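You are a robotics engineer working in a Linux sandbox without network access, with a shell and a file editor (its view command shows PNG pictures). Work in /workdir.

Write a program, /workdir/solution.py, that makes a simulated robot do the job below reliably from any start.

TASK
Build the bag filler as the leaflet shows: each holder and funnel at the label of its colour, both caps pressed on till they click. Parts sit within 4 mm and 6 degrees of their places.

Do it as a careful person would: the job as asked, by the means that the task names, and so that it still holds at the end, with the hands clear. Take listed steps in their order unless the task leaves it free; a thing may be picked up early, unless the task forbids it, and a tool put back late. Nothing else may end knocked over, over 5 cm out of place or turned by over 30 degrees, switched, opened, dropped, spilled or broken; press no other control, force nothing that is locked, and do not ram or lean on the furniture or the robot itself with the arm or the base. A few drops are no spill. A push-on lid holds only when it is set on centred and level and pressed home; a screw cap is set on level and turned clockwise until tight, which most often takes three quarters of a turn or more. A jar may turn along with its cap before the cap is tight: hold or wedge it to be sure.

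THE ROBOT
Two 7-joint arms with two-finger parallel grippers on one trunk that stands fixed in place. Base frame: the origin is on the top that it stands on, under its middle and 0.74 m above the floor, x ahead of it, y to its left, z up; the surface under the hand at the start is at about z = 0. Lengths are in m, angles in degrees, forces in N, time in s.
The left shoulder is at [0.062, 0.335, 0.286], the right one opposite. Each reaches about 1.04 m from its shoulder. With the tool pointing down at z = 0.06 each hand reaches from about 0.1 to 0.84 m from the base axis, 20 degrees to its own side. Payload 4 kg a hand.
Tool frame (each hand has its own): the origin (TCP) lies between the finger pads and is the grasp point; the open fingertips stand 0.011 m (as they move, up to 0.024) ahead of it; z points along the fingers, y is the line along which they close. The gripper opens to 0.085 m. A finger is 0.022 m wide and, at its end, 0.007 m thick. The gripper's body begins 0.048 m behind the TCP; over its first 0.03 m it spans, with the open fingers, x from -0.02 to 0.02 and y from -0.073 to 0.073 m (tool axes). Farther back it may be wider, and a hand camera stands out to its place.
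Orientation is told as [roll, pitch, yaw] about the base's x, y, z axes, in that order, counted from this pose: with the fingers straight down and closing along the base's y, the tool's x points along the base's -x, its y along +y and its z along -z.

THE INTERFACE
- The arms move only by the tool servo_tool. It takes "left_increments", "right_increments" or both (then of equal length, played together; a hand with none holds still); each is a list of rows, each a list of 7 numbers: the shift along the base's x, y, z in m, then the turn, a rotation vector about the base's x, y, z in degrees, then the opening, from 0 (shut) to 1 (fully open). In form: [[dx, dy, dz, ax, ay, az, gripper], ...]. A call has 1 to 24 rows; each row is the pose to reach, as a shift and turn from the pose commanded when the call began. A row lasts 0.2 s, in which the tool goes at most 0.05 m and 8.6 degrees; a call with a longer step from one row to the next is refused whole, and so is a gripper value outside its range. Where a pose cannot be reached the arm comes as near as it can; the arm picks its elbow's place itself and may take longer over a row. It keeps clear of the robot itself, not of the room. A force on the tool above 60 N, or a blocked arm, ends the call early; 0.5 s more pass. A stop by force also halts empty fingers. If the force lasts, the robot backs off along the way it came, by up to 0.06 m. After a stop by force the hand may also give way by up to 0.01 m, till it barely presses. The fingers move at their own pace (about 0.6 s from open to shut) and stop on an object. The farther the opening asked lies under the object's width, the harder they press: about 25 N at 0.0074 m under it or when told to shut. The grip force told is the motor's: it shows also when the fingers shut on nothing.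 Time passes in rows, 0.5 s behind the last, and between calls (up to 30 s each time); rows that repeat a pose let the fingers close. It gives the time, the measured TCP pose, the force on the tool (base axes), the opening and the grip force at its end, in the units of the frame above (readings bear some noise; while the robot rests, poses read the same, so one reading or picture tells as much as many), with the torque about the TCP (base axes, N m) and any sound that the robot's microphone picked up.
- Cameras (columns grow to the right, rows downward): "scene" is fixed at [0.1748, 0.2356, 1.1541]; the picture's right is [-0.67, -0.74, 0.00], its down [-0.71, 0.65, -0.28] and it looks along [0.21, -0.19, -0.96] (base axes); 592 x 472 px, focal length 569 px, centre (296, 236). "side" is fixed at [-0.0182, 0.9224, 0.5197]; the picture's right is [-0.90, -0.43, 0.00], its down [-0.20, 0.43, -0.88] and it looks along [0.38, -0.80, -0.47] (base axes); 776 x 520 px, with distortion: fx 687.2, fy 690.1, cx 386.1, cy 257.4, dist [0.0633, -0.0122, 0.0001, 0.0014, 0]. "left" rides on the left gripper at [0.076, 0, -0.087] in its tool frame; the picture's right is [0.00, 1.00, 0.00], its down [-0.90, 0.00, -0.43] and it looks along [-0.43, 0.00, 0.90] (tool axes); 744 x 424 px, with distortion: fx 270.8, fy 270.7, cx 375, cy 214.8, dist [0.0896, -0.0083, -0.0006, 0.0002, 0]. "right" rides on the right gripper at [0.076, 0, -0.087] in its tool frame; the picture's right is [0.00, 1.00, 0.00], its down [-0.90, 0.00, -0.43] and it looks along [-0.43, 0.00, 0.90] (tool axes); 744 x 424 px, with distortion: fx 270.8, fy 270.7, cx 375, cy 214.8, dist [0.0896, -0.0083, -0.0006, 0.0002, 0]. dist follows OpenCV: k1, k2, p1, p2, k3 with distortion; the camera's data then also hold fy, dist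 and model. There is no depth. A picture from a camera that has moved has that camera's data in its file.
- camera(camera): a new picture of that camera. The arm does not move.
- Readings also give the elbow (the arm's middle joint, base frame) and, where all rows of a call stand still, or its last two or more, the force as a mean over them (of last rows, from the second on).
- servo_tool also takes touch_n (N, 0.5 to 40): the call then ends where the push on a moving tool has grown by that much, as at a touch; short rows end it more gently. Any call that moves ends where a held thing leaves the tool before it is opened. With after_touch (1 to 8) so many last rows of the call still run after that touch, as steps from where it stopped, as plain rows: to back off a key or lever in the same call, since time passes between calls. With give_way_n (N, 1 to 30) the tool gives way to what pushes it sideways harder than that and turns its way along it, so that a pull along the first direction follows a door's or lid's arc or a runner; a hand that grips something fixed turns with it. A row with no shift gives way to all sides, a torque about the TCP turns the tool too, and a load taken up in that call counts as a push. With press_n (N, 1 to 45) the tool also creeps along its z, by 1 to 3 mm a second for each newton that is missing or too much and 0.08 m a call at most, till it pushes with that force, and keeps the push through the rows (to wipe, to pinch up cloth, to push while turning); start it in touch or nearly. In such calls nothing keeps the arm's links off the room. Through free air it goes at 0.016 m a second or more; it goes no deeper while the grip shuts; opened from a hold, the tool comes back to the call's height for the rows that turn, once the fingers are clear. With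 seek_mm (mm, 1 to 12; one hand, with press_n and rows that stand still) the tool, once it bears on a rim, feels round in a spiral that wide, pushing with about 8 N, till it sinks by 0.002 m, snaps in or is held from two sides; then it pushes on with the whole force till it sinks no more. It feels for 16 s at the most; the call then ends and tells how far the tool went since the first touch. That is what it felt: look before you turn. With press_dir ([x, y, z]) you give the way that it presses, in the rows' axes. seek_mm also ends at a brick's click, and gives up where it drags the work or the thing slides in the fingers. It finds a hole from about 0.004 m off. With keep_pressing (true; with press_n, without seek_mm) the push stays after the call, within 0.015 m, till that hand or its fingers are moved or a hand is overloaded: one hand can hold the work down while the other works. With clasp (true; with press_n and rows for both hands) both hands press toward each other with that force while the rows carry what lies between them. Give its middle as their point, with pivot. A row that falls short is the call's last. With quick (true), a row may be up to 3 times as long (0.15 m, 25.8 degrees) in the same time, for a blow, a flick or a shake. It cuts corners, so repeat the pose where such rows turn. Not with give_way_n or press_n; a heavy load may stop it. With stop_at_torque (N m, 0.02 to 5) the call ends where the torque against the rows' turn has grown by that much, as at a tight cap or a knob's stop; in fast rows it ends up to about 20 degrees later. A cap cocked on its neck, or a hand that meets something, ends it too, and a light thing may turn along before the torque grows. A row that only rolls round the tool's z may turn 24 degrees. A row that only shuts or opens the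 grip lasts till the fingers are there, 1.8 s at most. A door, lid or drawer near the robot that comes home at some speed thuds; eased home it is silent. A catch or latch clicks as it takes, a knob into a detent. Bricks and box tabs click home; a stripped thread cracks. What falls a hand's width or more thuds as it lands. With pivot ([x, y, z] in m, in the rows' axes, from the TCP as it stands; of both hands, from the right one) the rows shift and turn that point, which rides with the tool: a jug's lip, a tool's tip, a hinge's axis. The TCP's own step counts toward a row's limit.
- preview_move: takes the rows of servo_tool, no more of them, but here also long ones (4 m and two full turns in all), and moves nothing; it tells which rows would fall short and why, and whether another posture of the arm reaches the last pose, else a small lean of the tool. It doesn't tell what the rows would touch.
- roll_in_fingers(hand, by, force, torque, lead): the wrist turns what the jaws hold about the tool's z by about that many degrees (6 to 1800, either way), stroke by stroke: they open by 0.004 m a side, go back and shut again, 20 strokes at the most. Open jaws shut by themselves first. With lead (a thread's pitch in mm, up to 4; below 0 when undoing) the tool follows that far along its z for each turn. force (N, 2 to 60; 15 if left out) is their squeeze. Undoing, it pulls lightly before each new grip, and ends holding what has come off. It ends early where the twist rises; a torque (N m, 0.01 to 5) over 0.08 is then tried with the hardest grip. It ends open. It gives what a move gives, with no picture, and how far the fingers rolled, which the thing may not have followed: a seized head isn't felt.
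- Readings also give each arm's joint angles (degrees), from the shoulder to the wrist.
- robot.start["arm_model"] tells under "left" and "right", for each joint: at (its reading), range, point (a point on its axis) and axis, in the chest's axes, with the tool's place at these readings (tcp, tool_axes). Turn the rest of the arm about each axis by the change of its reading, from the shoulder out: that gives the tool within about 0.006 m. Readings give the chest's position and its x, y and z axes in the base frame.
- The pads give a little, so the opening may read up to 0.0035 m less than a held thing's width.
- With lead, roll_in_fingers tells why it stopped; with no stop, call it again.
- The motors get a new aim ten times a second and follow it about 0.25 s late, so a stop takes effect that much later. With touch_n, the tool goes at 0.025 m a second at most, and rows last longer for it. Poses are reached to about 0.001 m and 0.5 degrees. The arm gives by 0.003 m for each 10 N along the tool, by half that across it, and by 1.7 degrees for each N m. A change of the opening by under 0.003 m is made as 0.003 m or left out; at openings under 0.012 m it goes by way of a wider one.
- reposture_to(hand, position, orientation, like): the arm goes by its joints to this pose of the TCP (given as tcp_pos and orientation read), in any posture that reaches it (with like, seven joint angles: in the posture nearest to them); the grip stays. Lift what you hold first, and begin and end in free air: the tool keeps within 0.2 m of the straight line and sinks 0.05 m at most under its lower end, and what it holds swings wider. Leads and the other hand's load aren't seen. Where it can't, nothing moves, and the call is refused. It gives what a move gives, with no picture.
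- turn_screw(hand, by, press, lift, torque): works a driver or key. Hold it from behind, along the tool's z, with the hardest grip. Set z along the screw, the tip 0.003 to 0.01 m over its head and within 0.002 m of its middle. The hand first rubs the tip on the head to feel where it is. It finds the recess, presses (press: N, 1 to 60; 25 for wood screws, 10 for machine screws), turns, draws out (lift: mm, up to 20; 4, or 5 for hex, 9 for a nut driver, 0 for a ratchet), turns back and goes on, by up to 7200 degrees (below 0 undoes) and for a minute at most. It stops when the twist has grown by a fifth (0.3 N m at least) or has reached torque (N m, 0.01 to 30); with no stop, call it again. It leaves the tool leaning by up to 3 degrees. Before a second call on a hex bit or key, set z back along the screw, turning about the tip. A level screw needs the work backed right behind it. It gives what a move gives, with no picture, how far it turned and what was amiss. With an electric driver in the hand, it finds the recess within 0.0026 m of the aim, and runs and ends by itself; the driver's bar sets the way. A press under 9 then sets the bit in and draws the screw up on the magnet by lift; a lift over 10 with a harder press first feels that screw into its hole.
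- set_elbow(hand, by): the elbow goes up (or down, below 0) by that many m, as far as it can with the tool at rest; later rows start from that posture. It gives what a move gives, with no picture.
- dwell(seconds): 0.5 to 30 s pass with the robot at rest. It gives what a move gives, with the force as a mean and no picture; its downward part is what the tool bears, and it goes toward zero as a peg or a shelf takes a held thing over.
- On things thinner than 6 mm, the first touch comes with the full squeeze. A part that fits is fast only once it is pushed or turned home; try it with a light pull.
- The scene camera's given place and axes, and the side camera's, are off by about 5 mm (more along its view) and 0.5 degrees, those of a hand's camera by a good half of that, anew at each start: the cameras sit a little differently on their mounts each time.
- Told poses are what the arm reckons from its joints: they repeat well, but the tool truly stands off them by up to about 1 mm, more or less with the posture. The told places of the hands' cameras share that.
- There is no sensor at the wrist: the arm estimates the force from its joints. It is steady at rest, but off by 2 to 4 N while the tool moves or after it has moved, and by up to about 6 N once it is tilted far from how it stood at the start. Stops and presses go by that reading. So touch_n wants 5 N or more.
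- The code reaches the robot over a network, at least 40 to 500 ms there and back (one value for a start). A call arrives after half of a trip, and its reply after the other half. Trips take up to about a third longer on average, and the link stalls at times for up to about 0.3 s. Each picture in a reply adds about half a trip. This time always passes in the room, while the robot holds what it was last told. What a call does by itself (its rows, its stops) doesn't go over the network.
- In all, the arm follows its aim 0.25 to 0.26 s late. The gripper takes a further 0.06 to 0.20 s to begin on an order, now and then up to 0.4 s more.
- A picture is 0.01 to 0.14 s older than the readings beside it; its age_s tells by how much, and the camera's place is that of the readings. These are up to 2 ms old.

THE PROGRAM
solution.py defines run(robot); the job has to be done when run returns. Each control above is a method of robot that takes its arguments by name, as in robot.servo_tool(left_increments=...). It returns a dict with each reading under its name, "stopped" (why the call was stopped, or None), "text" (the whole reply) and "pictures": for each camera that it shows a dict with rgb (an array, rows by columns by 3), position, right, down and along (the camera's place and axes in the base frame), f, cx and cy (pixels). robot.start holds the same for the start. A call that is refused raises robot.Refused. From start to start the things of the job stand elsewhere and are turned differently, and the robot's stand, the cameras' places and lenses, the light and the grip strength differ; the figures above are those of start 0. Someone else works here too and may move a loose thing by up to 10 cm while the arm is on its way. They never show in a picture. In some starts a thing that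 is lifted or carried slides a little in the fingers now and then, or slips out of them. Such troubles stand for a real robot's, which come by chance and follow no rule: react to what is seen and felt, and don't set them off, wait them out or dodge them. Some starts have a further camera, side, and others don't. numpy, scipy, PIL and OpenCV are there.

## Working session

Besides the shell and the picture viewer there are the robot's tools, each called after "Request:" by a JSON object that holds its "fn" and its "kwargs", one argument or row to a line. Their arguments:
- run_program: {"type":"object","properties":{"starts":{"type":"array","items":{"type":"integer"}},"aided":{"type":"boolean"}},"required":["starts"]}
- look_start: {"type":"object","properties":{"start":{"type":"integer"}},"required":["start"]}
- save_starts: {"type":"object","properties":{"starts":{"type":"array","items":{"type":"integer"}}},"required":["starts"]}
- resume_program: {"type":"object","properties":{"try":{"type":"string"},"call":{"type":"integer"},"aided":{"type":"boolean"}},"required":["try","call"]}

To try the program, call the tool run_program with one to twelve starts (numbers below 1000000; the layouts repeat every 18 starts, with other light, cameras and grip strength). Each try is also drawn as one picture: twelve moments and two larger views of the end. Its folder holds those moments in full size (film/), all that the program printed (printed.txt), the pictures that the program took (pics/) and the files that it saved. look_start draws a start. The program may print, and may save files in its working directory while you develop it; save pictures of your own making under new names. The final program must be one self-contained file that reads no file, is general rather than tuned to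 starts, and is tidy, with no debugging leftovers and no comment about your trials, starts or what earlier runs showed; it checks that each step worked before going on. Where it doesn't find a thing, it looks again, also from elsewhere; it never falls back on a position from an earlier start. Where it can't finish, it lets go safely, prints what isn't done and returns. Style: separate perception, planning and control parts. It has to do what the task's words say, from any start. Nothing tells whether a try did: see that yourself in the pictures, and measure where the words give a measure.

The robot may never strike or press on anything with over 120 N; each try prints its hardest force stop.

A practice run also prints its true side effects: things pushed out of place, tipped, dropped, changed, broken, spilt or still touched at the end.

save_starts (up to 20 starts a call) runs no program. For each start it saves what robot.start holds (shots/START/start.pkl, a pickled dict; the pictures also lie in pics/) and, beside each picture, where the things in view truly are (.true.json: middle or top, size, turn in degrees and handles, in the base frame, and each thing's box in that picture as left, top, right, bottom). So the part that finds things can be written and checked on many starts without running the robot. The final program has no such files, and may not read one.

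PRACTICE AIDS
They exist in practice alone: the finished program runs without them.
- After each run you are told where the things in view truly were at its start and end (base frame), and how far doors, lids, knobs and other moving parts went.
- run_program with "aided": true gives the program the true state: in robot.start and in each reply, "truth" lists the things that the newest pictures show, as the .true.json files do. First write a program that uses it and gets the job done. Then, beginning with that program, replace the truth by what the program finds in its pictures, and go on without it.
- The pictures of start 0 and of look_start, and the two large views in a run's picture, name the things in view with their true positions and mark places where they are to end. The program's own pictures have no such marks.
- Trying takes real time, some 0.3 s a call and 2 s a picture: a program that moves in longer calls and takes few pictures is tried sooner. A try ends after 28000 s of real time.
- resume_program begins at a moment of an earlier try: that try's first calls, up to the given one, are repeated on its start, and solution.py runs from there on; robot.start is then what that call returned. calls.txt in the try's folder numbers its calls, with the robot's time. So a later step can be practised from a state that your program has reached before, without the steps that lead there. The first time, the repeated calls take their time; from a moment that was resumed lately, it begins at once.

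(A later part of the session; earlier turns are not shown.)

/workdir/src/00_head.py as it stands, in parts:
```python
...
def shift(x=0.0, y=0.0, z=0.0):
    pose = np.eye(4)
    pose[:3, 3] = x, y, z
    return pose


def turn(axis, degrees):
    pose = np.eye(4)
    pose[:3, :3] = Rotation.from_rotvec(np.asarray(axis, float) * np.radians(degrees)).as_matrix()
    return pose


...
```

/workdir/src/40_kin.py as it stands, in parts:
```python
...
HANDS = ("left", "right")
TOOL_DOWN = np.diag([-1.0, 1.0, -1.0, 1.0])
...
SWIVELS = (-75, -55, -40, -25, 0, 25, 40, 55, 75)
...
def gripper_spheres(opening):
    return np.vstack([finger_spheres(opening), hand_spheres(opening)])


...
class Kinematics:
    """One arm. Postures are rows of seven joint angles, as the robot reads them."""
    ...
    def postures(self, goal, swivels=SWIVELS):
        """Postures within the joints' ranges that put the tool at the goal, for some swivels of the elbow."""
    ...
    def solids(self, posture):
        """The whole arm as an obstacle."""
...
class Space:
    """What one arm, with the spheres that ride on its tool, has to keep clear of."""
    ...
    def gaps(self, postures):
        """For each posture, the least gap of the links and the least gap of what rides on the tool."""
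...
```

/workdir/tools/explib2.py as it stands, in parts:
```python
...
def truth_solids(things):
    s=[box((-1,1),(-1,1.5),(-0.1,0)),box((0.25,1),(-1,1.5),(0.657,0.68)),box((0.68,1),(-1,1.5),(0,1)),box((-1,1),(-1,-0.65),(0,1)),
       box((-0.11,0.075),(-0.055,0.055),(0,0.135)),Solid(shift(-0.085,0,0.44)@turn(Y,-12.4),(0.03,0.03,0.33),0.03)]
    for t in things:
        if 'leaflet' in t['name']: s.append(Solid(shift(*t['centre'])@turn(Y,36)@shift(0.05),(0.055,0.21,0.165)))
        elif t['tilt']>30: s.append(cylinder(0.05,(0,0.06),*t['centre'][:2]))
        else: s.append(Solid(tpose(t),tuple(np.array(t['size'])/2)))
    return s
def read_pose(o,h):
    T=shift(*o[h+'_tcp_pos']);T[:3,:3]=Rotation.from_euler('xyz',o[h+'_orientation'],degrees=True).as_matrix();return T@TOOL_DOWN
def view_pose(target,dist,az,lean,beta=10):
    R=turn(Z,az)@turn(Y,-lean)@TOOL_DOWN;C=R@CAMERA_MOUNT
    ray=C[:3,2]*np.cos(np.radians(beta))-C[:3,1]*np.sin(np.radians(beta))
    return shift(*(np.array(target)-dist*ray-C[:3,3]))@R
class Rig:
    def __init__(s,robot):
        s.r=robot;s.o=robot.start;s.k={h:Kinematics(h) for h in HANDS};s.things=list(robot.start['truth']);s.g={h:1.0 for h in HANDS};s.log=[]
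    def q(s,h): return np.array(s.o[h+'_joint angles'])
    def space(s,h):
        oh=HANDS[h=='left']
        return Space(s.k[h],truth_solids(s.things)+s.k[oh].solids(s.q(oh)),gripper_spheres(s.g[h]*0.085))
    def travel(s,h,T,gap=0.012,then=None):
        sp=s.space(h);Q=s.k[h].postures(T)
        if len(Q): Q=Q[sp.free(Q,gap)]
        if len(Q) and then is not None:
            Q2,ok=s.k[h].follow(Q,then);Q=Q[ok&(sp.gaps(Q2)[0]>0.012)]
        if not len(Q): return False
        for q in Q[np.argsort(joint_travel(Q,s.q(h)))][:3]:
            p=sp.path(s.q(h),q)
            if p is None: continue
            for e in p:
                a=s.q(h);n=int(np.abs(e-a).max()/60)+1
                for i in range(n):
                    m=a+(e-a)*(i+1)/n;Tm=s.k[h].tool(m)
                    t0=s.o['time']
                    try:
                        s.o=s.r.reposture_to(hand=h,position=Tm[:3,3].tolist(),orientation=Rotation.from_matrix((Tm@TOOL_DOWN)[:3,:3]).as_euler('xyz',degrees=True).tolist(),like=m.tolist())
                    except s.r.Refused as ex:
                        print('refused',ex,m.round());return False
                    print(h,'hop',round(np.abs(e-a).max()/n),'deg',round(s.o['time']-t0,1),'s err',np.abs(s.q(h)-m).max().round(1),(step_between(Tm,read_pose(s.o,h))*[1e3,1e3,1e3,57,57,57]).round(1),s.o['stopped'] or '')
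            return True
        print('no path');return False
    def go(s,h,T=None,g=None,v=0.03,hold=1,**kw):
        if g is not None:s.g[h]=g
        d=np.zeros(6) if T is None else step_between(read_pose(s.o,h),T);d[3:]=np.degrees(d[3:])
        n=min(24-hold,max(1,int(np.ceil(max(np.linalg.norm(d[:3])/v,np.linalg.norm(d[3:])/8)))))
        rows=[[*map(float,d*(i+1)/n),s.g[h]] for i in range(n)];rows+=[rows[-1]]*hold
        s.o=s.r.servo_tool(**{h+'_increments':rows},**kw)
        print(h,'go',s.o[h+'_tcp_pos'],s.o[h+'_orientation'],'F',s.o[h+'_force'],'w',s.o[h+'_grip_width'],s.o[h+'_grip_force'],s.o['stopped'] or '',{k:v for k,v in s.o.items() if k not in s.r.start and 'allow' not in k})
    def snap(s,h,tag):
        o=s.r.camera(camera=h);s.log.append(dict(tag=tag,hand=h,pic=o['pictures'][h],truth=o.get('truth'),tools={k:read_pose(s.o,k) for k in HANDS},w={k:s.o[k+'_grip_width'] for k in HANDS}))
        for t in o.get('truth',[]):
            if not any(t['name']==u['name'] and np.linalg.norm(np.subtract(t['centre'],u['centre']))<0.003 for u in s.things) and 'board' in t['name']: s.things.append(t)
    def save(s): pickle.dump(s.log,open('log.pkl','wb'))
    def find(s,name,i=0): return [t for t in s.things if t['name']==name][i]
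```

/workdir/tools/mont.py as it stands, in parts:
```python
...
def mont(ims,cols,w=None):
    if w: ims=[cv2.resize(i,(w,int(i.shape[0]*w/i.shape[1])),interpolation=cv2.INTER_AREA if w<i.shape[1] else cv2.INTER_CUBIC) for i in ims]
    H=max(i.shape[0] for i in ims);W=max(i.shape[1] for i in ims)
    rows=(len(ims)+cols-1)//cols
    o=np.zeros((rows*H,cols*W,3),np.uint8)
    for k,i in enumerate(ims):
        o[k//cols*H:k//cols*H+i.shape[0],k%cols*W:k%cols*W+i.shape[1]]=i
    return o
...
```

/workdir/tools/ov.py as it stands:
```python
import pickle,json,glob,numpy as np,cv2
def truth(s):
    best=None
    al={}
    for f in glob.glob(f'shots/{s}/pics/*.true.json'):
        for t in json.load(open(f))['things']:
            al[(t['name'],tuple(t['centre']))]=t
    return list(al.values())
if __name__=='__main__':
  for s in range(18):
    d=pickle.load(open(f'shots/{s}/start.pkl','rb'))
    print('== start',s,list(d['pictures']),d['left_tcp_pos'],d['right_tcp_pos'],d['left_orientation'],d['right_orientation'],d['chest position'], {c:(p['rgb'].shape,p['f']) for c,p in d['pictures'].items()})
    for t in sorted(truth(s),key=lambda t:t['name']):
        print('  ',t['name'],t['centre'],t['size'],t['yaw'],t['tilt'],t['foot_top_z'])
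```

```bash
cd /workdir; python3 -c "
import pickle,cv2,numpy as np
from tools.mont import mont
L=pickle.load(open('runs/004_start0/log.pkl','rb'))
print([(i,l['tag']) for i,l in enumerate(L)])
ims=[]
for i,l in enumerate(L):
    if l['tag'] in('upright','pin','cap','holder','funnel','stopper'):
        im=cv2.resize(l['pic']['rgb'][40:300,255:495,::-1][::-1,::-1],None,fx=1.4,fy=1.4,interpolation=cv2.INTER_CUBIC);cv2.putText(im,str(i),(3,14),0,0.5,(0,255,255),1);ims.append(im)
cv2.imwrite('view/a.png',mont(ims,6))
"
```

```text
[(0, 'base'), (1, 'base'), (2, 'base'), (3, 'base'), (4, 'base'), (5, 'base'), (6, 'base'), (7, 'base'), (8, 'deck'), (9, 'deck'), (10, 'deck'), (11, 'deck'), (12, 'deck'), (13, 'upright'), (14, 'upright'), (15, 'upright'), (16, 'upright'), (17, 'upright'), (18, 'upright'), (19, 'pin'), (20, 'pin'), (21, 'cap'), (22, 'base'), (23, 'base'), (24, 'base'), (25, 'base'), (26, 'base'), (27, 'base'), (28, 'holder'), (29, 'holder'), (30, 'holder'), (31, 'holder'), (32, 'holder'), (33, 'funnel'), (34, 'funnel'), (35, 'funnel'), (36, 'funnel'), (37, 'funnel'), (38, 'stopper'), (39, 'stopper'), (40, 'board'), (41, 'board'), (42, 'board')]
```

View /workdir/view/a.png

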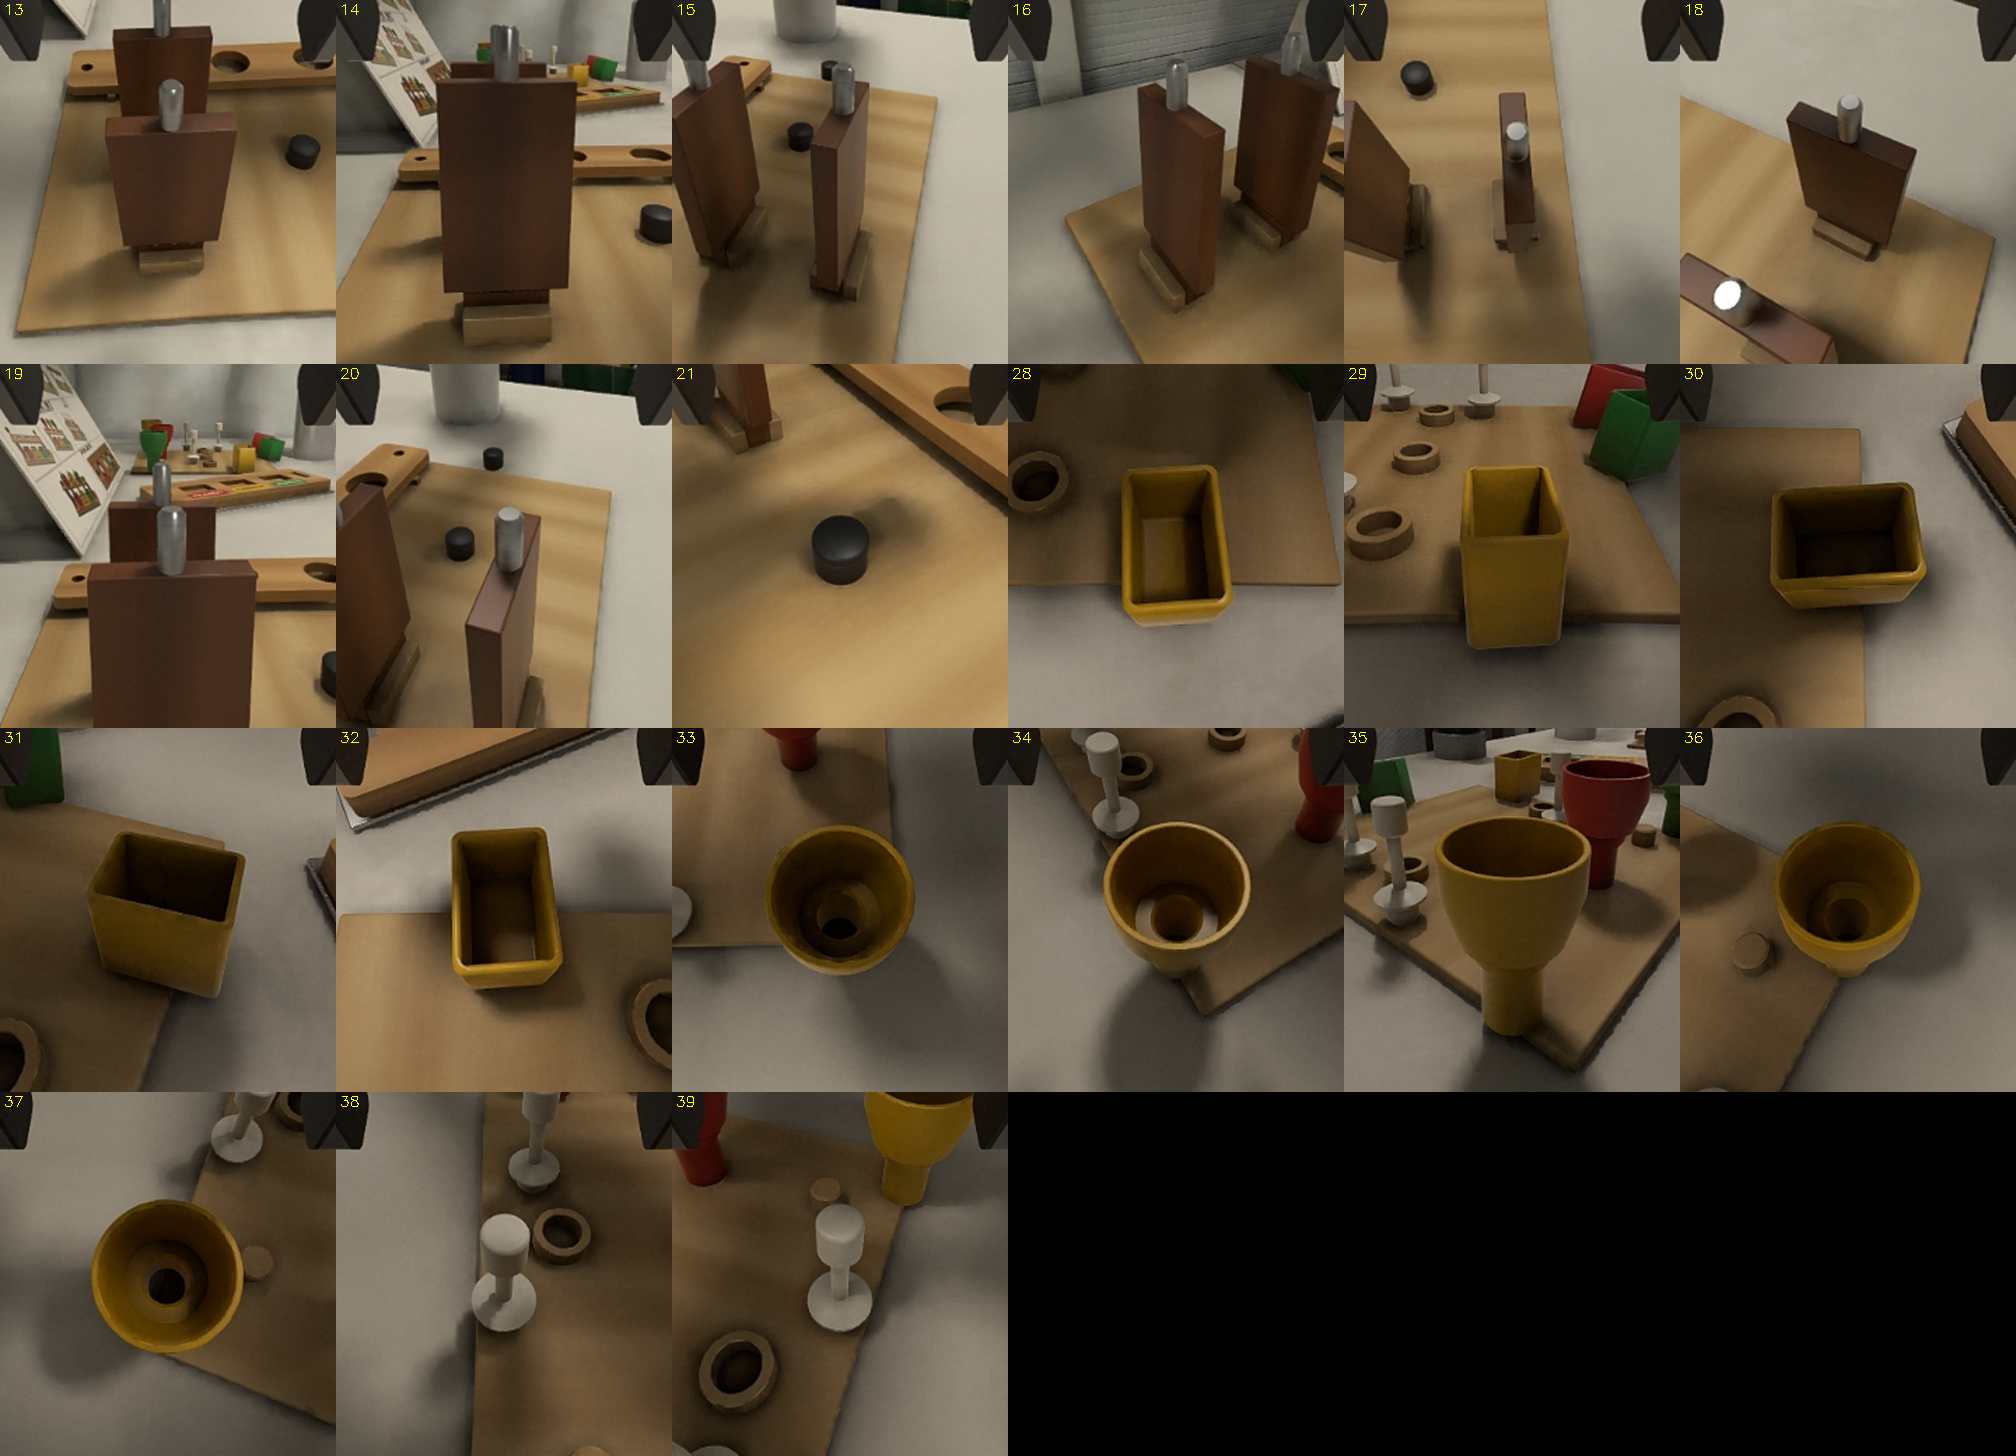

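```bash
cd /workdir; sed -i "s/,'s err',np.abs(s.q(h)-m).max().round(1),/,'s err',np.abs(s.q(h)-m).max().round(1),'elbow',np.linalg.norm(s.k[h].chain(m)[1][0,3]-s.k[h].chain(s.q(h))[1][0,3]).round(3),/" tools/explib2.py
cat src/00_head.py src/40_kin.py tools/explib2.py > solution.py; cat >> solution.py <<'E'
def run(robot):
    g=Rig(robot)
    def show(h,t,tag,z,yaw,w,zc):
        oh=HANDS[h=='left']
        T=shift(*t['centre'][:2],z)@turn(Z,yaw)@TOOL_DOWN;H=shift(z=0.24-z)@T
        g.things.remove(t)
        assert g.travel(h,H,then=T)
        g.go(h,g=min(1,(w+0.025)/0.085));g.go(h,shift(z=0.07)@T);g.snap(h,tag+'_pre');g.go(h,T,v=0.015);g.go(h,T);g.go(h,g=0);g.snap(h,tag+'_grip');g.go(h,H,v=0.015)
        P=np.array([0.3,0.0,0.22])
        for y in (180,0,150,210):
            if g.travel(h,shift(*P)@turn(Z,y)@TOOL_DOWN):break
        g.snap(h,tag+'_held')
        c=P+[0,0,zc]
        az=90 if oh=='right' else 270
        for d,a,lean in ((0.15,az,75),(0.15,az+(25 if oh=='right' else -25),75)):
            V=view_pose(c,d,a,lean)
            sp=g.space
            g.space=lambda hh:Space(g.k[hh],truth_solids(g.things),gripper_spheres(0.085))
            ok=g.travel(oh,V);g.space=sp
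            if ok:
                g.snap(oh,tag+'_side')
                if a==az:
                    S=read_pose(g.o,h)
                    g.go(h,shift(*P)@turn(Z,70)@shift(*-P)@S);g.snap(oh,tag+'_side');g.go(h,S)
                    g.go(h,shift(*P)@turn(X,35 if h=='right' else -35)@shift(*-P)@S);g.snap(oh,tag+'_under');g.go(h,S)
                    g.go(oh,shift(y=-0.1 if oh=='right' else 0.1,z=0.03)@read_pose(g.o,oh));break
            else: print('no side')
        assert g.travel(h,H,then=T)
        g.go(h,shift(z=0.01)@T);g.go(h,shift(z=-0.004)@T,touch_n=6);g.go(h,g=min(1,(w+0.025)/0.085));g.go(h,H)
        g.things.append(t);g.save()
    g.travel('left',shift(0.3,0.4,0.26)@turn(Z,200)@TOOL_DOWN)
    show('right',g.find('red funnel'),'funnel',0.092,180,0.059,-0.04)
    show('right',g.find('stopper',0),'stopper',0.092,180,0.018,-0.045)
    g.travel('right',shift(0.35,-0.3,0.26)@turn(Z,180)@TOOL_DOWN)
    show('left',g.find('locking cap',1),'cap',0.038,93,0.023,-0.02)
    show('left',g.find('upright',0),'upright',0.128,183,0.012,-0.07)
E
```

```text
(no output)
```

Request:
{"fn": "run_program", "kwargs": {
  "starts": [0],
  "aided": true
}}

```text
start 0: the program ran to its end; ended at 187 s after 90 calls; force stops 0; side effects: none; picture: runs/005_start0/film.png
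truly, at the start (base frame, m): filler base middle [0.311, 0.022, 0.013], turned -154.0 degrees; upright middle [0.429, 0.523, 0.078], turned -87.0 degrees; upright middle [0.433, 0.448, 0.078], turned -87.0 degrees; funnel deck middle [0.369, 0.339, 0.021], turned 3.0 degrees; red bag holder middle [0.178, -0.361, 0.032], turned 162.0 degrees; red funnel middle [0.445, -0.28, 0.05], turned -90.0 degrees; stopper middle [0.371, -0.22, 0.047], turned 149.0 degrees; yellow bag holder middle [0.268, -0.153, 0.034], turned 94.0 degrees; yellow funnel middle [0.474, -0.411, 0.05], turned -32.0 degrees; stopper middle [0.377, -0.401, 0.047], turned 105.0 degrees; green bag holder middle [0.177, -0.281, 0.032], turned -143.0 degrees; green funnel middle [0.46, -0.147, 0.05], turned -177.0 degrees; stopper middle [0.292, -0.382, 0.047], turned 25.0 degrees; locking cap middle [0.181, 0.417, 0.01], turned -152.0 degrees; locking cap middle [0.325, 0.446, 0.018], turned 8.0 degrees; filler leaflet middle [0.62, 0.05, 0.133], turned -90.0 degrees
truly, at the end (base frame, m): filler base middle [0.311, 0.021, 0.013], turned -155.0 degrees; upright middle [0.44, 0.208, 0.032], turned 65.0 degrees; upright middle [0.447, 0.299, 0.078], turned -103.0 degrees; funnel deck middle [0.354, 0.212, 0.021], turned -14.0 degrees; red bag holder middle [0.178, -0.361, 0.032], turned 162.0 degrees; red funnel middle [0.445, -0.281, 0.05], turned -90.0 degrees; stopper middle [0.371, -0.22, 0.047], turned 149.0 degrees; yellow bag holder middle [0.268, -0.153, 0.034], turned 94.0 degrees; yellow funnel middle [0.474, -0.411, 0.05], turned -32.0 degrees; stopper middle [0.377, -0.401, 0.047], turned 105.0 degrees; green bag holder middle [0.177, -0.281, 0.032], turned -143.0 degrees; green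 funnel middle [0.46, -0.147, 0.05], turned -177.0 degrees; stopper middle [0.292, -0.382, 0.047], turned 25.0 degrees; locking cap middle [0.181, 0.417, 0.01], turned -152.0 degrees; locking cap middle [0.343, 0.326, 0.018], turned -9.0 degrees; funnel board middle [0.35, -0.28, 0.012], turned -90.0 degrees
229 25.0 stopped in row 2 (left hand): the force on the tool changed by as much as was asked; the commanded pose now lies on the row's line, as far along as the tool got {'stopped in row 2 (left hand)': "the force on the tool changed by as much as was asked; the commanded pose now lies on the row's line, as far along as the tool got"}
left go [0.3257, 0.4462, 0.0371] [0.1, -0.3, 93.1] F [-1.1, 1.2, -0.2] w 0.0481 0.0  {'left_mean force': [-1.03, 1.14, -0.12], 'right_mean force': [-1.09, -1.47, 1.77]}
left go [0.3251, 0.446, 0.2403] [0.1, 0.1, 93.0] F [-1.3, 0.5, 0.7] w 0.0481 0.0  {}
left hop 38 deg 2.9 s err 2.3 elbow 0.017 [-0.3  0.1 -0.1 -0.   0.3 -0.1] 
left hop 38 deg 2.9 s err 3.6 elbow 0.021 [ 0.3 -0.4 -0.5  0.1  0.2 -0. ] 
left go [0.4293, 0.5226, 0.2396] [-0.1, -0.2, -177.1] F [-1.0, 0.1, 1.6] w 0.0369 0.1  {'left_mean force': [-0.99, 0.13, 1.52], 'right_mean force': [-1.12, -1.46, 1.77]}
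left go [0.428, 0.5232, 0.1981] [0.2, 0.2, -177.1] F [0.1, 1.0, 2.0] w 0.0369 0.2  {}
left go [0.4296, 0.5228, 0.1279] [0.1, 0.0, -176.6] F [0.0, 0.8, 2.2] w 0.0369 0.1  {}
left go [0.4292, 0.5233, 0.1281] [0.2, 0.0, -177.1] F [0.1, 0.0, 1.2] w 0.0369 0.0  {}
left go [0.4293, 0.5233, 0.1281] [0.1, 0.0, -177.1] F [-0.1, -0.1, 1.2] w 0.012 24.4  {'left_mean force': [-0.04, -0.12, 1.36], 'right_mean force': [-1.11, -1.48, 1.8]}
left go [0.4292, 0.5227, 0.2399] [-0.2, -0.2, -177.1] F [-0.4, -0.1, -0.5] w 0.012 24.9  {}
left hop 42 deg 3.0 s err 4.9 elbow 0.032 [ 0.4  3.9  2.3  2.4 -0.2 -0.5] 
left hop 42 deg 1.8 s err 35.3 elbow 0.19 [138.8 170.4   8.9   1.3   0.4   0.7] stopped (left hand): the held thing left the tool; the commanded pose is now the measured one
no side
right hop 34 deg 3.6 s err 1.8 elbow 0.013 [-0.2  0.1  0.3  0.  -0.   0.1] 
right hop 34 deg 2.7 s err 2.1 elbow 0.013 [ 0.3  0.3 -0.  -0.2  0.1 -0.1] 
right hop 36 deg 2.6 s err 2.0 elbow 0.009 [ 0.1  0.2 -0.   0.2  0.2 -0.2] 
right hop 36 deg 2.8 s err 2.6 elbow 0.013 [ 0.1  0.2  0.3 -0.2 -0.1 -0.2] 
left hop 50 deg 3.9 s err 3.1 elbow 0.021 [-0.1  0.   0.1 -0.   0.   0.1] 
left go [0.4287, 0.5229, 0.1373] [0.0, 0.0, -176.9] F [-1.0, 1.9, 0.3] w 0.0 20.1  {}
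left go [0.4291, 0.5227, 0.1241] [0.0, 0.0, -177.4] F [-0.9, -0.4, 0.7] w 0.0 20.1  {}
left go [0.4291, 0.5229, 0.1243] [0.0, 0.0, -177.3] F [-0.9, -0.4, 0.7] w 0.0369 0.0  {'left_mean force': [-0.85, -0.37, 0.65], 'right_mean force': [-0.15, -2.61, -3.93]}
left go [0.4293, 0.523, 0.241] [-0.1, 0.2, -176.9] F [-0.5, 1.3, -1.1] w 0.0369 0.1  {}
```

```bash
cd /workdir; R=$(ls -d runs/* | tail -1); grep -v hop $R/printed.txt | cut -c1-200 | head -24; grep hop $R/printed.txt | awk '{print $8,$10}' | sort -k2 -n | tail -8; python3 -c "
import pickle,cv2,numpy as np
from tools.mont import mont
L=pickle.load(open('$R/log.pkl','rb'))
ims=[]
for i,l in enumerate(L):
        im=cv2.resize(l['pic']['rgb'][40:340,255:495,::-1][::-1,::-1],None,fx=1.3,fy=1.3,interpolation=cv2.INTER_CUBIC);cv2.putText(im,str(i)+l['tag'],(3,14),0,0.5,(0,255,255),1);ims.append(im)
cv2.imwrite('view/a.png',mont(ims,6))
"
```

```text
right go [0.4453, -0.2801, 0.2401] [-0.3, 0.0, 180.0] F [-0.8, -2.8, 0.6] w 0.0853 0.0  {'left_mean force': [0.2, 1.28, -2.12], 'right_mean force': [-0.8, -2.81, 0.68]}
right go [0.4445, -0.2798, 0.1617] [0.4, -0.1, 180.0] F [-2.2, -0.8, 0.2] w 0.0853 0.0  {}
right go [0.4449, -0.2801, 0.0922] [0.0, 0.1, -180.0] F [-1.8, -1.3, 1.4] w 0.0853 0.0  {}
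right go [0.445, -0.2801, 0.0925] [0.0, 0.1, -180.0] F [-1.9, -1.2, 1.3] w 0.0853 0.0  {}
right go [0.445, -0.28, 0.0925] [0.0, 0.1, -180.0] F [-2.2, -1.6, 1.4] w 0.0588 25.3  {'left_mean force': [0.22, 1.27, -2.14], 'right_mean force': [-2.1, -1.45, 1.56]}
right go [0.4451, -0.28, 0.2396] [0.0, 0.1, -180.0] F [-1.3, -1.5, -2.5] w 0.0588 24.4  {}
no side
right go [0.4443, -0.2801, 0.1021] [0.0, -0.1, -180.0] F [-1.1, -3.1, -1.1] w 0.0588 25.1  {}
right go [0.4454, -0.2805, 0.0925] [0.0, -0.2, -180.0] F [-1.3, -1.7, 1.0] w 0.0588 24.5 stopped in row 2 (right hand): the force on the tool changed by as much as was asked; the commanded pose now li
right go [0.4455, -0.2805, 0.0924] [0.0, -0.2, -180.0] F [-1.1, -1.7, 0.4] w 0.084 0.0  {'left_mean force': [-0.38, 5.18, 1.55], 'right_mean force': [-1.12, -1.59, 0.54]}
right go [0.4453, -0.2802, 0.2398] [0.0, -0.1, -180.0] F [-1.8, -0.9, -0.1] w 0.084 0.1  {}
right go [0.3712, -0.2197, 0.24] [0.0, -0.2, -180.0] F [-1.4, -1.1, 0.2] w 0.0432 0.0  {'left_mean force': [-0.37, 5.12, 1.58], 'right_mean force': [-1.39, -1.19, 0.22]}
right go [0.3707, -0.2206, 0.1623] [0.0, 0.2, -179.9] F [-1.4, -0.6, 0.7] w 0.0432 0.0  {}
right go [0.3712, -0.2198, 0.0916] [0.0, 0.0, -180.0] F [-2.0, -0.5, -0.1] w 0.0432 0.0  {}
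right go [0.3713, -0.2196, 0.0919] [0.0, 0.1, -179.9] F [-2.0, -0.4, -0.2] w 0.0432 0.1  {}
right go [0.3709, -0.22, 0.0918] [0.0, 0.1, -179.9] F [-2.7, -1.2, -0.4] w 0.0177 25.0  {'left_mean force': [-0.37, 5.07, 1.59], 'right_mean force': [-2.28, -0.78, -0.26]}
right go [0.3714, -0.2201, 0.2404] [0.0, 0.1, -179.9] F [-0.8, -1.2, -0.1] w 0.0177 24.9  {}
no side
right go [0.3703, -0.2203, 0.1021] [0.0, 0.1, 180.0] F [-1.9, -2.3, 1.4] w 0.0177 24.7  {}
right go [0.3714, -0.2194, 0.0916] [0.0, 0.1, -179.9] F [-2.3, -1.9, 3.4] w 0.0177 24.2 stopped in row 2 (right hand): the force on the tool changed by as much as was asked; the commanded pose now lie
right go [0.3715, -0.2194, 0.0916] [0.0, 0.1, -179.9] F [-2.1, -1.7, 2.4] w 0.0437 0.1  {'left_mean force': [-0.31, 3.92, 2.11], 'right_mean force': [-2.1, -1.64, 2.58]}
right go [0.3708, -0.2202, 0.2398] [0.0, 0.1, -180.0] F [-2.2, -1.6, -1.1] w 0.0437 0.1  {}
left go [0.3254, 0.4456, 0.2401] [0.1, 0.1, 93.1] F [0.3, 2.3, -0.6] w 0.0484 0.0  {'left_mean force': [0.37, 2.28, -0.62], 'right_mean force': [-0.91, -1.57, 1.87]}
left go [0.3239, 0.4462, 0.1076] [0.1, 0.1, 93.1] F [-1.6, 1.4, 0.7] w 0.0484 0.1  {}
3.6 0.021
4.3 0.021
3.2 0.022
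3.1 0.023
3.3 0.024
4.5 0.03
4.9 0.032
35.3 0.19
```

View /workdir/view/a.png

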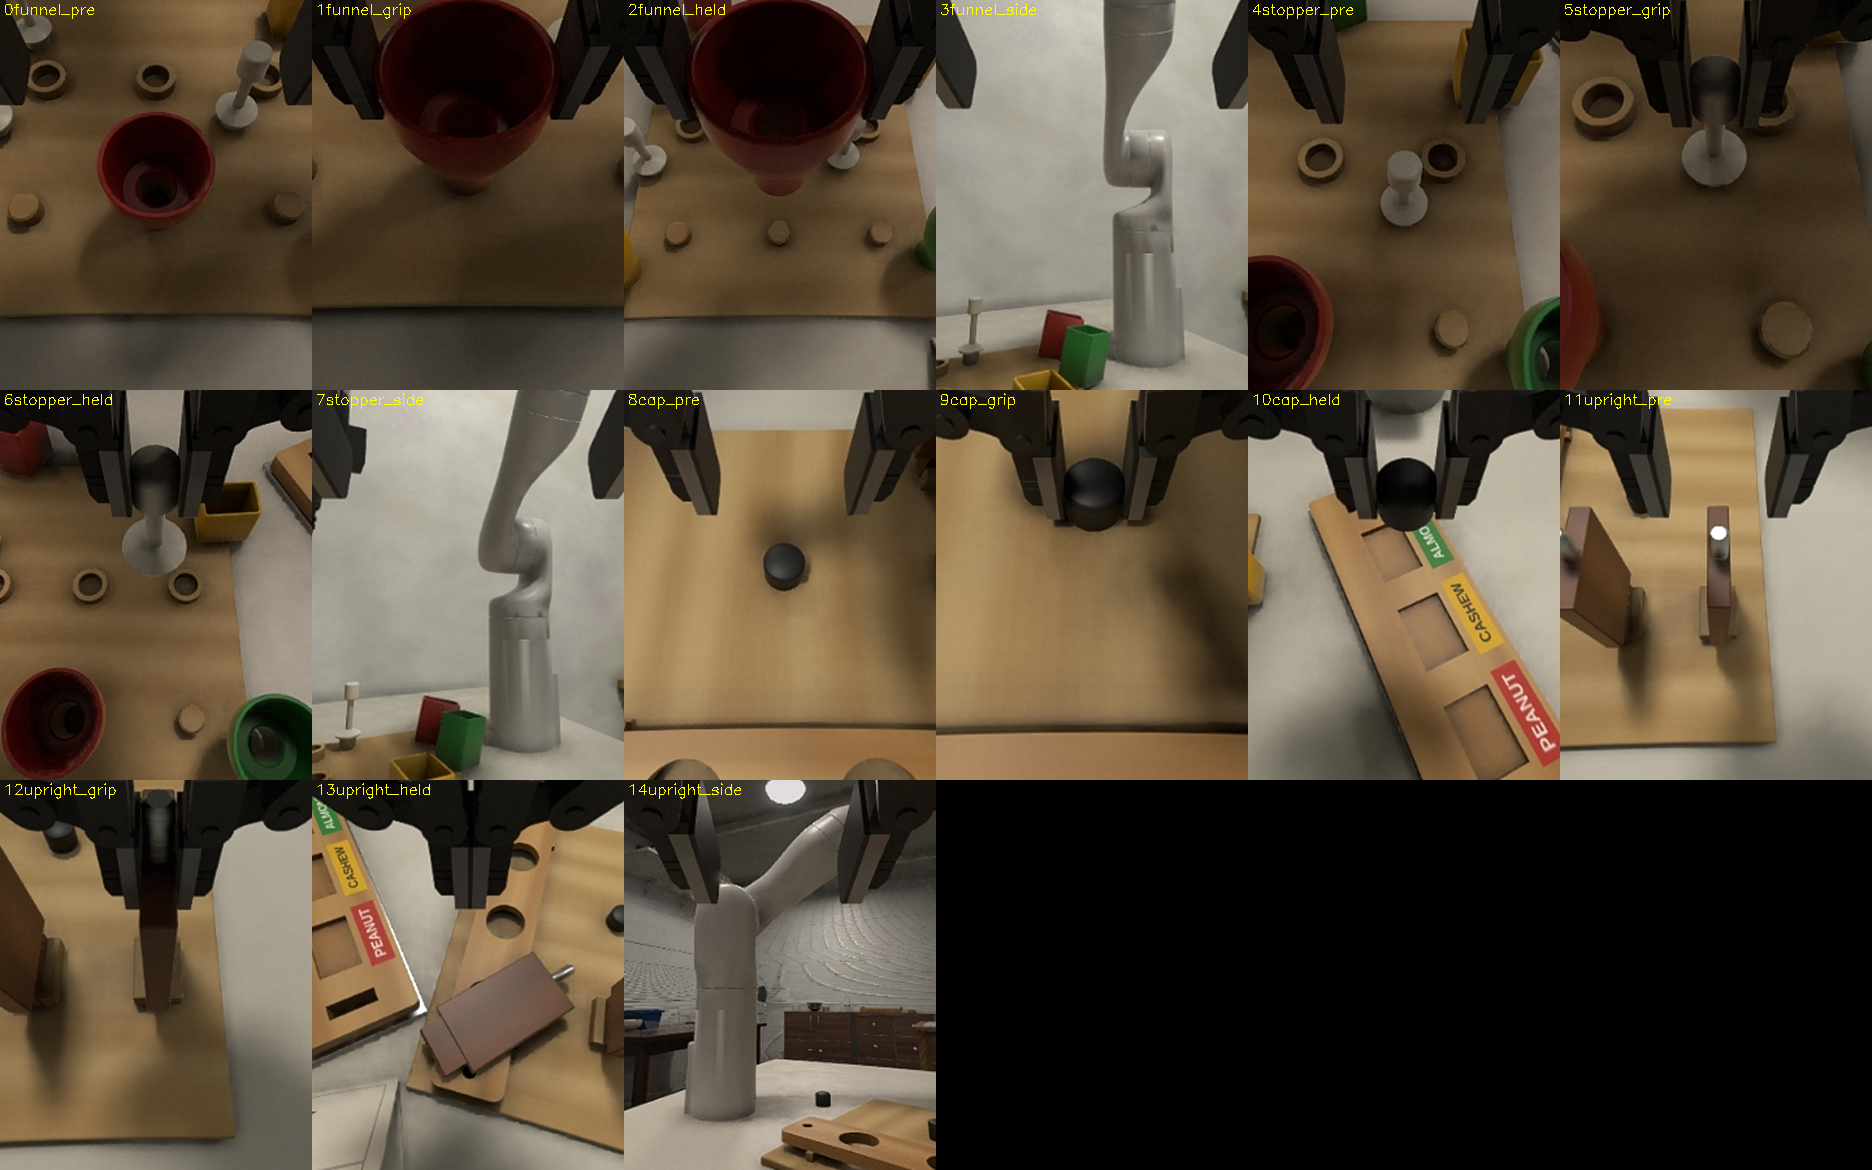

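```bash
cd /workdir; R=$(ls -d runs/* | tail -1); sed -n 5,22p $R/printed.txt | cut -c1-130
cat > tools/t2.py <<'E'
exec(open('src/00_head.py').read()+open('src/40_kin.py').read()+open('tools/explib2.py').read())
from ov import truth
np.set_printoptions(precision=3,suppress=True,linewidth=150)
k=Kinematics('right');sp=Space(k,truth_solids(truth(0)),gripper_spheres(0.06))
for y in (180,0,150):
    Q=k.postures(shift(0.3,0,0.22)@turn(Z,y)@TOOL_DOWN);print(np.c_[Q.round(),np.array(sp.gaps(Q)).T])
E
PYTHONPATH=tools python3 tools/t2.py | head -20
```

```text
right hop 39 deg 2.9 s err 5.5 elbow 0.02 [ 0.1 -0.1 -0.6  0.2 -0.   0. ] 
right hop 44 deg 3.4 s err 1.5 elbow 0.009 [-0.3 -0.  -0.2  0.1 -0.1  0.1] 
right hop 44 deg 3.3 s err 3.3 elbow 0.021 [ 0.5 -0.1  0.1  0.3  0.1 -0.1] 
right go [0.4453, -0.2801, 0.2401] [-0.3, 0.0, 180.0] F [-0.8, -2.8, 0.6] w 0.0853 0.0  {'left_mean force': [0.2, 1.28, -2.12], 'r
right go [0.4445, -0.2798, 0.1617] [0.4, -0.1, 180.0] F [-2.2, -0.8, 0.2] w 0.0853 0.0  {}
right go [0.4449, -0.2801, 0.0922] [0.0, 0.1, -180.0] F [-1.8, -1.3, 1.4] w 0.0853 0.0  {}
right go [0.445, -0.2801, 0.0925] [0.0, 0.1, -180.0] F [-1.9, -1.2, 1.3] w 0.0853 0.0  {}
right go [0.445, -0.28, 0.0925] [0.0, 0.1, -180.0] F [-2.2, -1.6, 1.4] w 0.0588 25.3  {'left_mean force': [0.22, 1.27, -2.14], 'ri
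right go [0.4451, -0.28, 0.2396] [0.0, 0.1, -180.0] F [-1.3, -1.5, -2.5] w 0.0588 24.4  {}
no side
left hop 51 deg 4.6 s err 3.8 elbow 0.019 [ 0.1 -0.1 -0.1  0.1 -0.1 -0.1] 
left hop 53 deg 3.4 s err 0.1 elbow 0.0 [-0.   0.   0.3  0.   0.  -0.1] 
left hop 53 deg 3.3 s err 1.0 elbow 0.006 [-0.5 -0.1  0.4  0.3 -0.   0. ] 
right hop 3 deg 1.6 s err 3.2 elbow 0.022 [ 0.1 -0.  -0.   0.  -0.1  0. ] 
right go [0.4443, -0.2801, 0.1021] [0.0, -0.1, -180.0] F [-1.1, -3.1, -1.1] w 0.0588 25.1  {}
right go [0.4454, -0.2805, 0.0925] [0.0, -0.2, -180.0] F [-1.3, -1.7, 1.0] w 0.0588 24.5 stopped in row 2 (right hand): the force 
right go [0.4455, -0.2805, 0.0924] [0.0, -0.2, -180.0] F [-1.1, -1.7, 0.4] w 0.084 0.0  {'left_mean force': [-0.38, 5.18, 1.55], '
right go [0.4453, -0.2802, 0.2398] [0.0, -0.1, -180.0] F [-1.8, -0.9, -0.1] w 0.084 0.1  {}Traceback (most recent call last):
  File "/workdir/tools/t2.py", line 1, in <module>
    exec(open('src/00_head.py').read()+open('src/40_kin.py').read()+open('tools/explib2.py').read())
    ~~~~^^^^^^^^^^^^^^^^^^^^^^^^^^^^^^^^^^^^^^^^^^^^^^^^^^^^^^^^^^^^^^^^^^^^^^^^^^^^^^^^^^^^^^^^^^^^
  File "<string>", line 10, in <module>
ModuleNotFoundError: No module named 'cv2'
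```

```bash
cd /workdir; python3 tools/t2.py | head -20
```

```text
[[   8.      59.     -99.      99.      58.      93.    -111.       0.065    0.072]
 [   8.      59.     -99.      99.    -122.     -93.      69.       0.065    0.072]
 [   7.      46.     -85.      99.      47.      80.    -100.       0.01     0.072]
 [   7.      46.     -85.      99.    -133.     -80.      80.       0.009    0.072]
 [   9.      37.     -71.      99.      37.      71.     -90.      -0.033    0.072]
 [   9.      37.     -72.      99.    -143.     -71.      90.      -0.033    0.072]
 [  17.      28.     -54.     100.      25.      65.     -78.      -0.047    0.072]
 [  17.      28.     -54.     100.    -155.     -65.     102.      -0.047    0.072]
 [  54.      19.       0.     101.      -0.      60.     -54.       0.01     0.072]
 [  93.      25.      55.     102.     -22.      65.     -30.       0.044    0.072]
 [  93.      25.      55.     102.     158.     -65.     150.       0.044    0.072]
 [ 102.      33.      75.     103.     -34.      71.     -18.       0.057    0.072]
 [ 102.      33.      75.     102.     146.     -71.     162.       0.057    0.072]
 [ 105.      43.      89.     103.     -44.      80.      -7.       0.024    0.072]
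 [ 104.      56.     103.     103.     -54.      94.       4.       0.003    0.072]]
[[   8.      59.     -99.      99.      58.      93.      69.       0.065    0.072]
 [   8.      59.     -99.      99.    -122.     -93.    -111.       0.065    0.072]
 [   7.      46.     -85.      99.      47.      80.      80.       0.01     0.072]
 [   7.      46.     -85.      99.    -133.     -80.    -100.       0.009    0.072]
 [   9.      37.     -71.      99.      37.      71.      90.      -0.033    0.072]
```

```bash
cd /workdir; R=$(ls -d runs/* | tail -1); sed -n 1,4p $R/printed.txt | cut -c1-130
cat >> tools/t2.py <<'E'
k=Kinematics('left');sp=Space(k,truth_solids(truth(0)),gripper_spheres(0.06))
print('--');Q=k.postures(shift(0.3,0.4,0.26)@turn(Z,200)@TOOL_DOWN);print(np.c_[Q.round(),np.array(sp.gaps(Q)).T])
E
python3 tools/t2.py | sed -n '/--/,$p' | head -8
```

```text
left hop 59 deg 3.7 s err 4.0 elbow 0.01 [ 0.2 -0.4  0.1 -0.  -0.   0. ] 
left hop 59 deg 3.7 s err 4.3 elbow 0.021 [-0.1  0.1 -0.3 -0.2 -0.  -0.1] 
left hop 31 deg 2.7 s err 3.9 elbow 0.02 [-0.1 -0.6 -0.3  0.2 -0.2  0.1] 
left hop 31 deg 2.5 s err 2.9 elbow 0.018 [ 0.4  0.5 -0.  -0.1  0.2  0.2] 
--
[[  52.      49.     128.     122.     -37.      93.      66.       0.027    0.072]
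 [  52.      49.     128.     122.     143.     -93.    -114.       0.027    0.072]
 [  63.      37.     122.     122.     -31.      81.      51.       0.009    0.072]
 [  63.      37.     122.     122.     149.     -81.    -130.       0.009    0.072]
 [  72.      27.     120.     122.     -24.      74.      38.       0.009    0.072]
 [  72.      27.     120.     122.     156.     -74.    -142.       0.008    0.072]
 [  83.      19.     122.     122.     -17.      69.      26.       0.014    0.072]
```

```bash
cd /workdir; python3 - <<'E'
s=open('tools/explib2.py').read()
s=s.replace("gripper_spheres(s.g[h]*0.085))","np.vstack([gripper_spheres(s.g[h]*0.085),s.load[h]]))").replace("s.log=[]","s.log=[];s.load={h:np.zeros((0,4)) for h in HANDS}")
s=s.replace("def travel(s,h,T,gap=0.012,then=None):","def travel(s,h,T,gap=0.012,then=None,sw=SWIVELS):").replace("Q=s.k[h].postures(T)","Q=s.k[h].postures(T,sw)")
open('tools/explib2.py','w').write(s)
E
cat src/00_head.py src/40_kin.py tools/explib2.py > solution.py; cat >> solution.py <<'E'
def run(robot):
    g=Rig(robot)
    def park(h):
        assert g.travel(h,shift(0.2,0.55,0.26)@turn(Z,230)@TOOL_DOWN if h=='left' else shift(0.3,-0.42,0.26)@turn(Z,160)@TOOL_DOWN,sw=(0,))
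    def show(h,t,tag,z,yaw,w,zc,L):
        oh=HANDS[h=='left']
        T=shift(*t['centre'][:2],z)@turn(Z,yaw)@TOOL_DOWN;H=shift(z=0.26-z)@T
        g.things.remove(t)
        assert g.travel(h,H,then=T)
        g.go(h,g=min(1,(w+0.025)/0.085));g.go(h,shift(z=0.07)@T);g.go(h,T,v=0.015);g.go(h,T);g.go(h,g=0);g.go(h,H,v=0.015)
        g.load[h]=np.array([(0,0,zz,0.03) for zz in np.linspace(0,L-0.025,5)])
        sg=1 if h=='left' else -1
        P=np.array([0.33,0.17*sg,0.24])
        assert g.travel(h,shift(*P)@turn(Z,180)@TOOL_DOWN,sw=(55*sg,40*sg))
        g.snap(h,tag+'_held')
        c=P+[0,0,zc]
        for d,a,lean in itertools.product((0.17,),(0,-20,20),(70,60)):
            V=view_pose(c,d,-a*sg+90*sg,lean)
            sp=g.space
            g.space=lambda hh:Space(g.k[hh],truth_solids(g.things)+g.k[h].solids(g.q(h))[:12],gripper_spheres(0.085))
            ok=g.travel(oh,V)
            if ok:
                g.snap(oh,tag+'_side')
                S=read_pose(g.o,h)
                g.go(h,shift(*P)@turn(Z,70)@shift(*-P)@S);g.snap(oh,tag+'_side');g.go(h,S)
                g.go(h,shift(*P)@turn(X,-25*sg)@shift(*-P)@S);g.snap(oh,tag+'_under');g.go(h,S)
                park(oh);g.space=sp;break
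            g.space=sp
        g.save()
        assert g.travel(h,H,then=T)
        g.go(h,shift(z=0.01)@T);g.go(h,shift(z=-0.004)@T,touch_n=6);g.go(h,g=min(1,(w+0.025)/0.085));g.go(h,H);g.load[h]=np.zeros((0,4))
        g.things.append(t)
    park('left')
    show('right',g.find('red funnel'),'funnel',0.092,180,0.059,-0.04,0.084)
    show('right',g.find('stopper',0),'stopper',0.092,180,0.018,-0.045,0.084)
    park('right')
    show('left',g.find('locking cap',1),'cap',0.038,93,0.023,-0.02,0.03)
    show('left',g.find('upright',1),'upright',0.128,183,0.012,-0.07,0.12)
E
```

```text
(no output)
```

Request:
{"fn": "run_program", "kwargs": {
  "starts": [0],
  "aided": true
}}

```text
start 0: the program crashed; ended at 0 s after 0 calls; force stops 0; side effects: none; picture: runs/006_start0/film.png
truly, at the start (base frame, m): filler base middle [0.311, 0.022, 0.013], turned -154.0 degrees; upright middle [0.429, 0.523, 0.078], turned -87.0 degrees; upright middle [0.433, 0.448, 0.078], turned -87.0 degrees; funnel deck middle [0.369, 0.339, 0.021], turned 3.0 degrees; red bag holder middle [0.178, -0.361, 0.032], turned 162.0 degrees; red funnel middle [0.445, -0.28, 0.05], turned -90.0 degrees; stopper middle [0.371, -0.22, 0.047], turned 149.0 degrees; yellow bag holder middle [0.268, -0.153, 0.034], turned 94.0 degrees; yellow funnel middle [0.474, -0.411, 0.05], turned -32.0 degrees; stopper middle [0.377, -0.401, 0.047], turned 105.0 degrees; green bag holder middle [0.177, -0.281, 0.032], turned -143.0 degrees; green funnel middle [0.46, -0.147, 0.05], turned -177.0 degrees; stopper middle [0.292, -0.382, 0.047], turned 25.0 degrees; locking cap middle [0.181, 0.417, 0.01], turned -152.0 degrees; locking cap middle [0.325, 0.446, 0.018], turned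 8.0 degrees; filler leaflet middle [0.62, 0.05, 0.133], turned -90.0 degrees
truly, at the end (base frame, m): filler base middle [0.311, 0.022, 0.013], turned -154.0 degrees; upright middle [0.429, 0.523, 0.078], turned -87.0 degrees; upright middle [0.433, 0.448, 0.078], turned -87.0 degrees; funnel deck middle [0.369, 0.339, 0.021], turned 3.0 degrees; red bag holder middle [0.178, -0.361, 0.032], turned 162.0 degrees; red funnel middle [0.445, -0.28, 0.05], turned -90.0 degrees; stopper middle [0.371, -0.22, 0.047], turned 149.0 degrees; yellow bag holder middle [0.268, -0.153, 0.034], turned 94.0 degrees; yellow funnel middle [0.474, -0.411, 0.05], turned -32.0 degrees; stopper middle [0.377, -0.401, 0.047], turned 105.0 degrees; green bag holder middle [0.177, -0.281, 0.032], turned -143.0 degrees; green funnel middle [0.46, -0.147, 0.05], turned -177.0 degrees; stopper middle [0.292, -0.382, 0.047], turned 25.0 degrees; locking cap middle [0.181, 0.417, 0.01], turned -152.0 degrees; locking cap middle [0.325, 0.446, 0.018], turned 8.0 degrees; filler leaflet middle [0.62, 0.05, 0.133], turned -90.0 degrees
Traceback (most recent call last):
  File "solution.py", line 433, in run
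    park('left')
    ~~~~^^^^^^^^
  File "solution.py", line 404, in park
    assert g.travel(h,shift(0.2,0.55,0.26)@turn(Z,230)@TOOL_DOWN if h=='left' else shift(0.3,-0.42,0.26)@turn(Z,160)@TOOL_DOWN,sw=(0,))
           ~~~~~~~~^^^^^^^^^^^^^^^^^^^^^^^^^^^^^^^^^^^^^^^^^^^^^^^^^^^^^^^^^^^^^^^^^^^^^^^^^^^^^^^^^^^^^^^^^^^^^^^^^^^^^^^^^^^^^^^^^^^^
AssertionError
```

```bash
cd /workdir; R=$(ls -d runs/* | tail -1); python3 -c "
import pickle,cv2,numpy as np
from tools.mont import mont
L=pickle.load(open('$R/log.pkl','rb'))
ims=[]
for i,l in enumerate(L):
    if 'held' not in l['tag']:
        im=cv2.resize(l['pic']['rgb'][50:290,295:455,::-1][::-1,::-1],None,fx=2,fy=2,interpolation=cv2.INTER_CUBIC);cv2.putText(im,str(i)+l['tag'],(3,14),0,0.5,(0,255,255),1);ims.append(im)
cv2.imwrite('view/a.png',mont(ims,6))
"
```

```text
Traceback (most recent call last):
  File "<string>", line 4, in <module>
    L=pickle.load(open('runs/006_start0/log.pkl','rb'))
                  ~~~~^^^^^^^^^^^^^^^^^^^^^^^^^^^^^^^^
FileNotFoundError: [Errno 2] No such file or directory: 'runs/006_start0/log.pkl'
```

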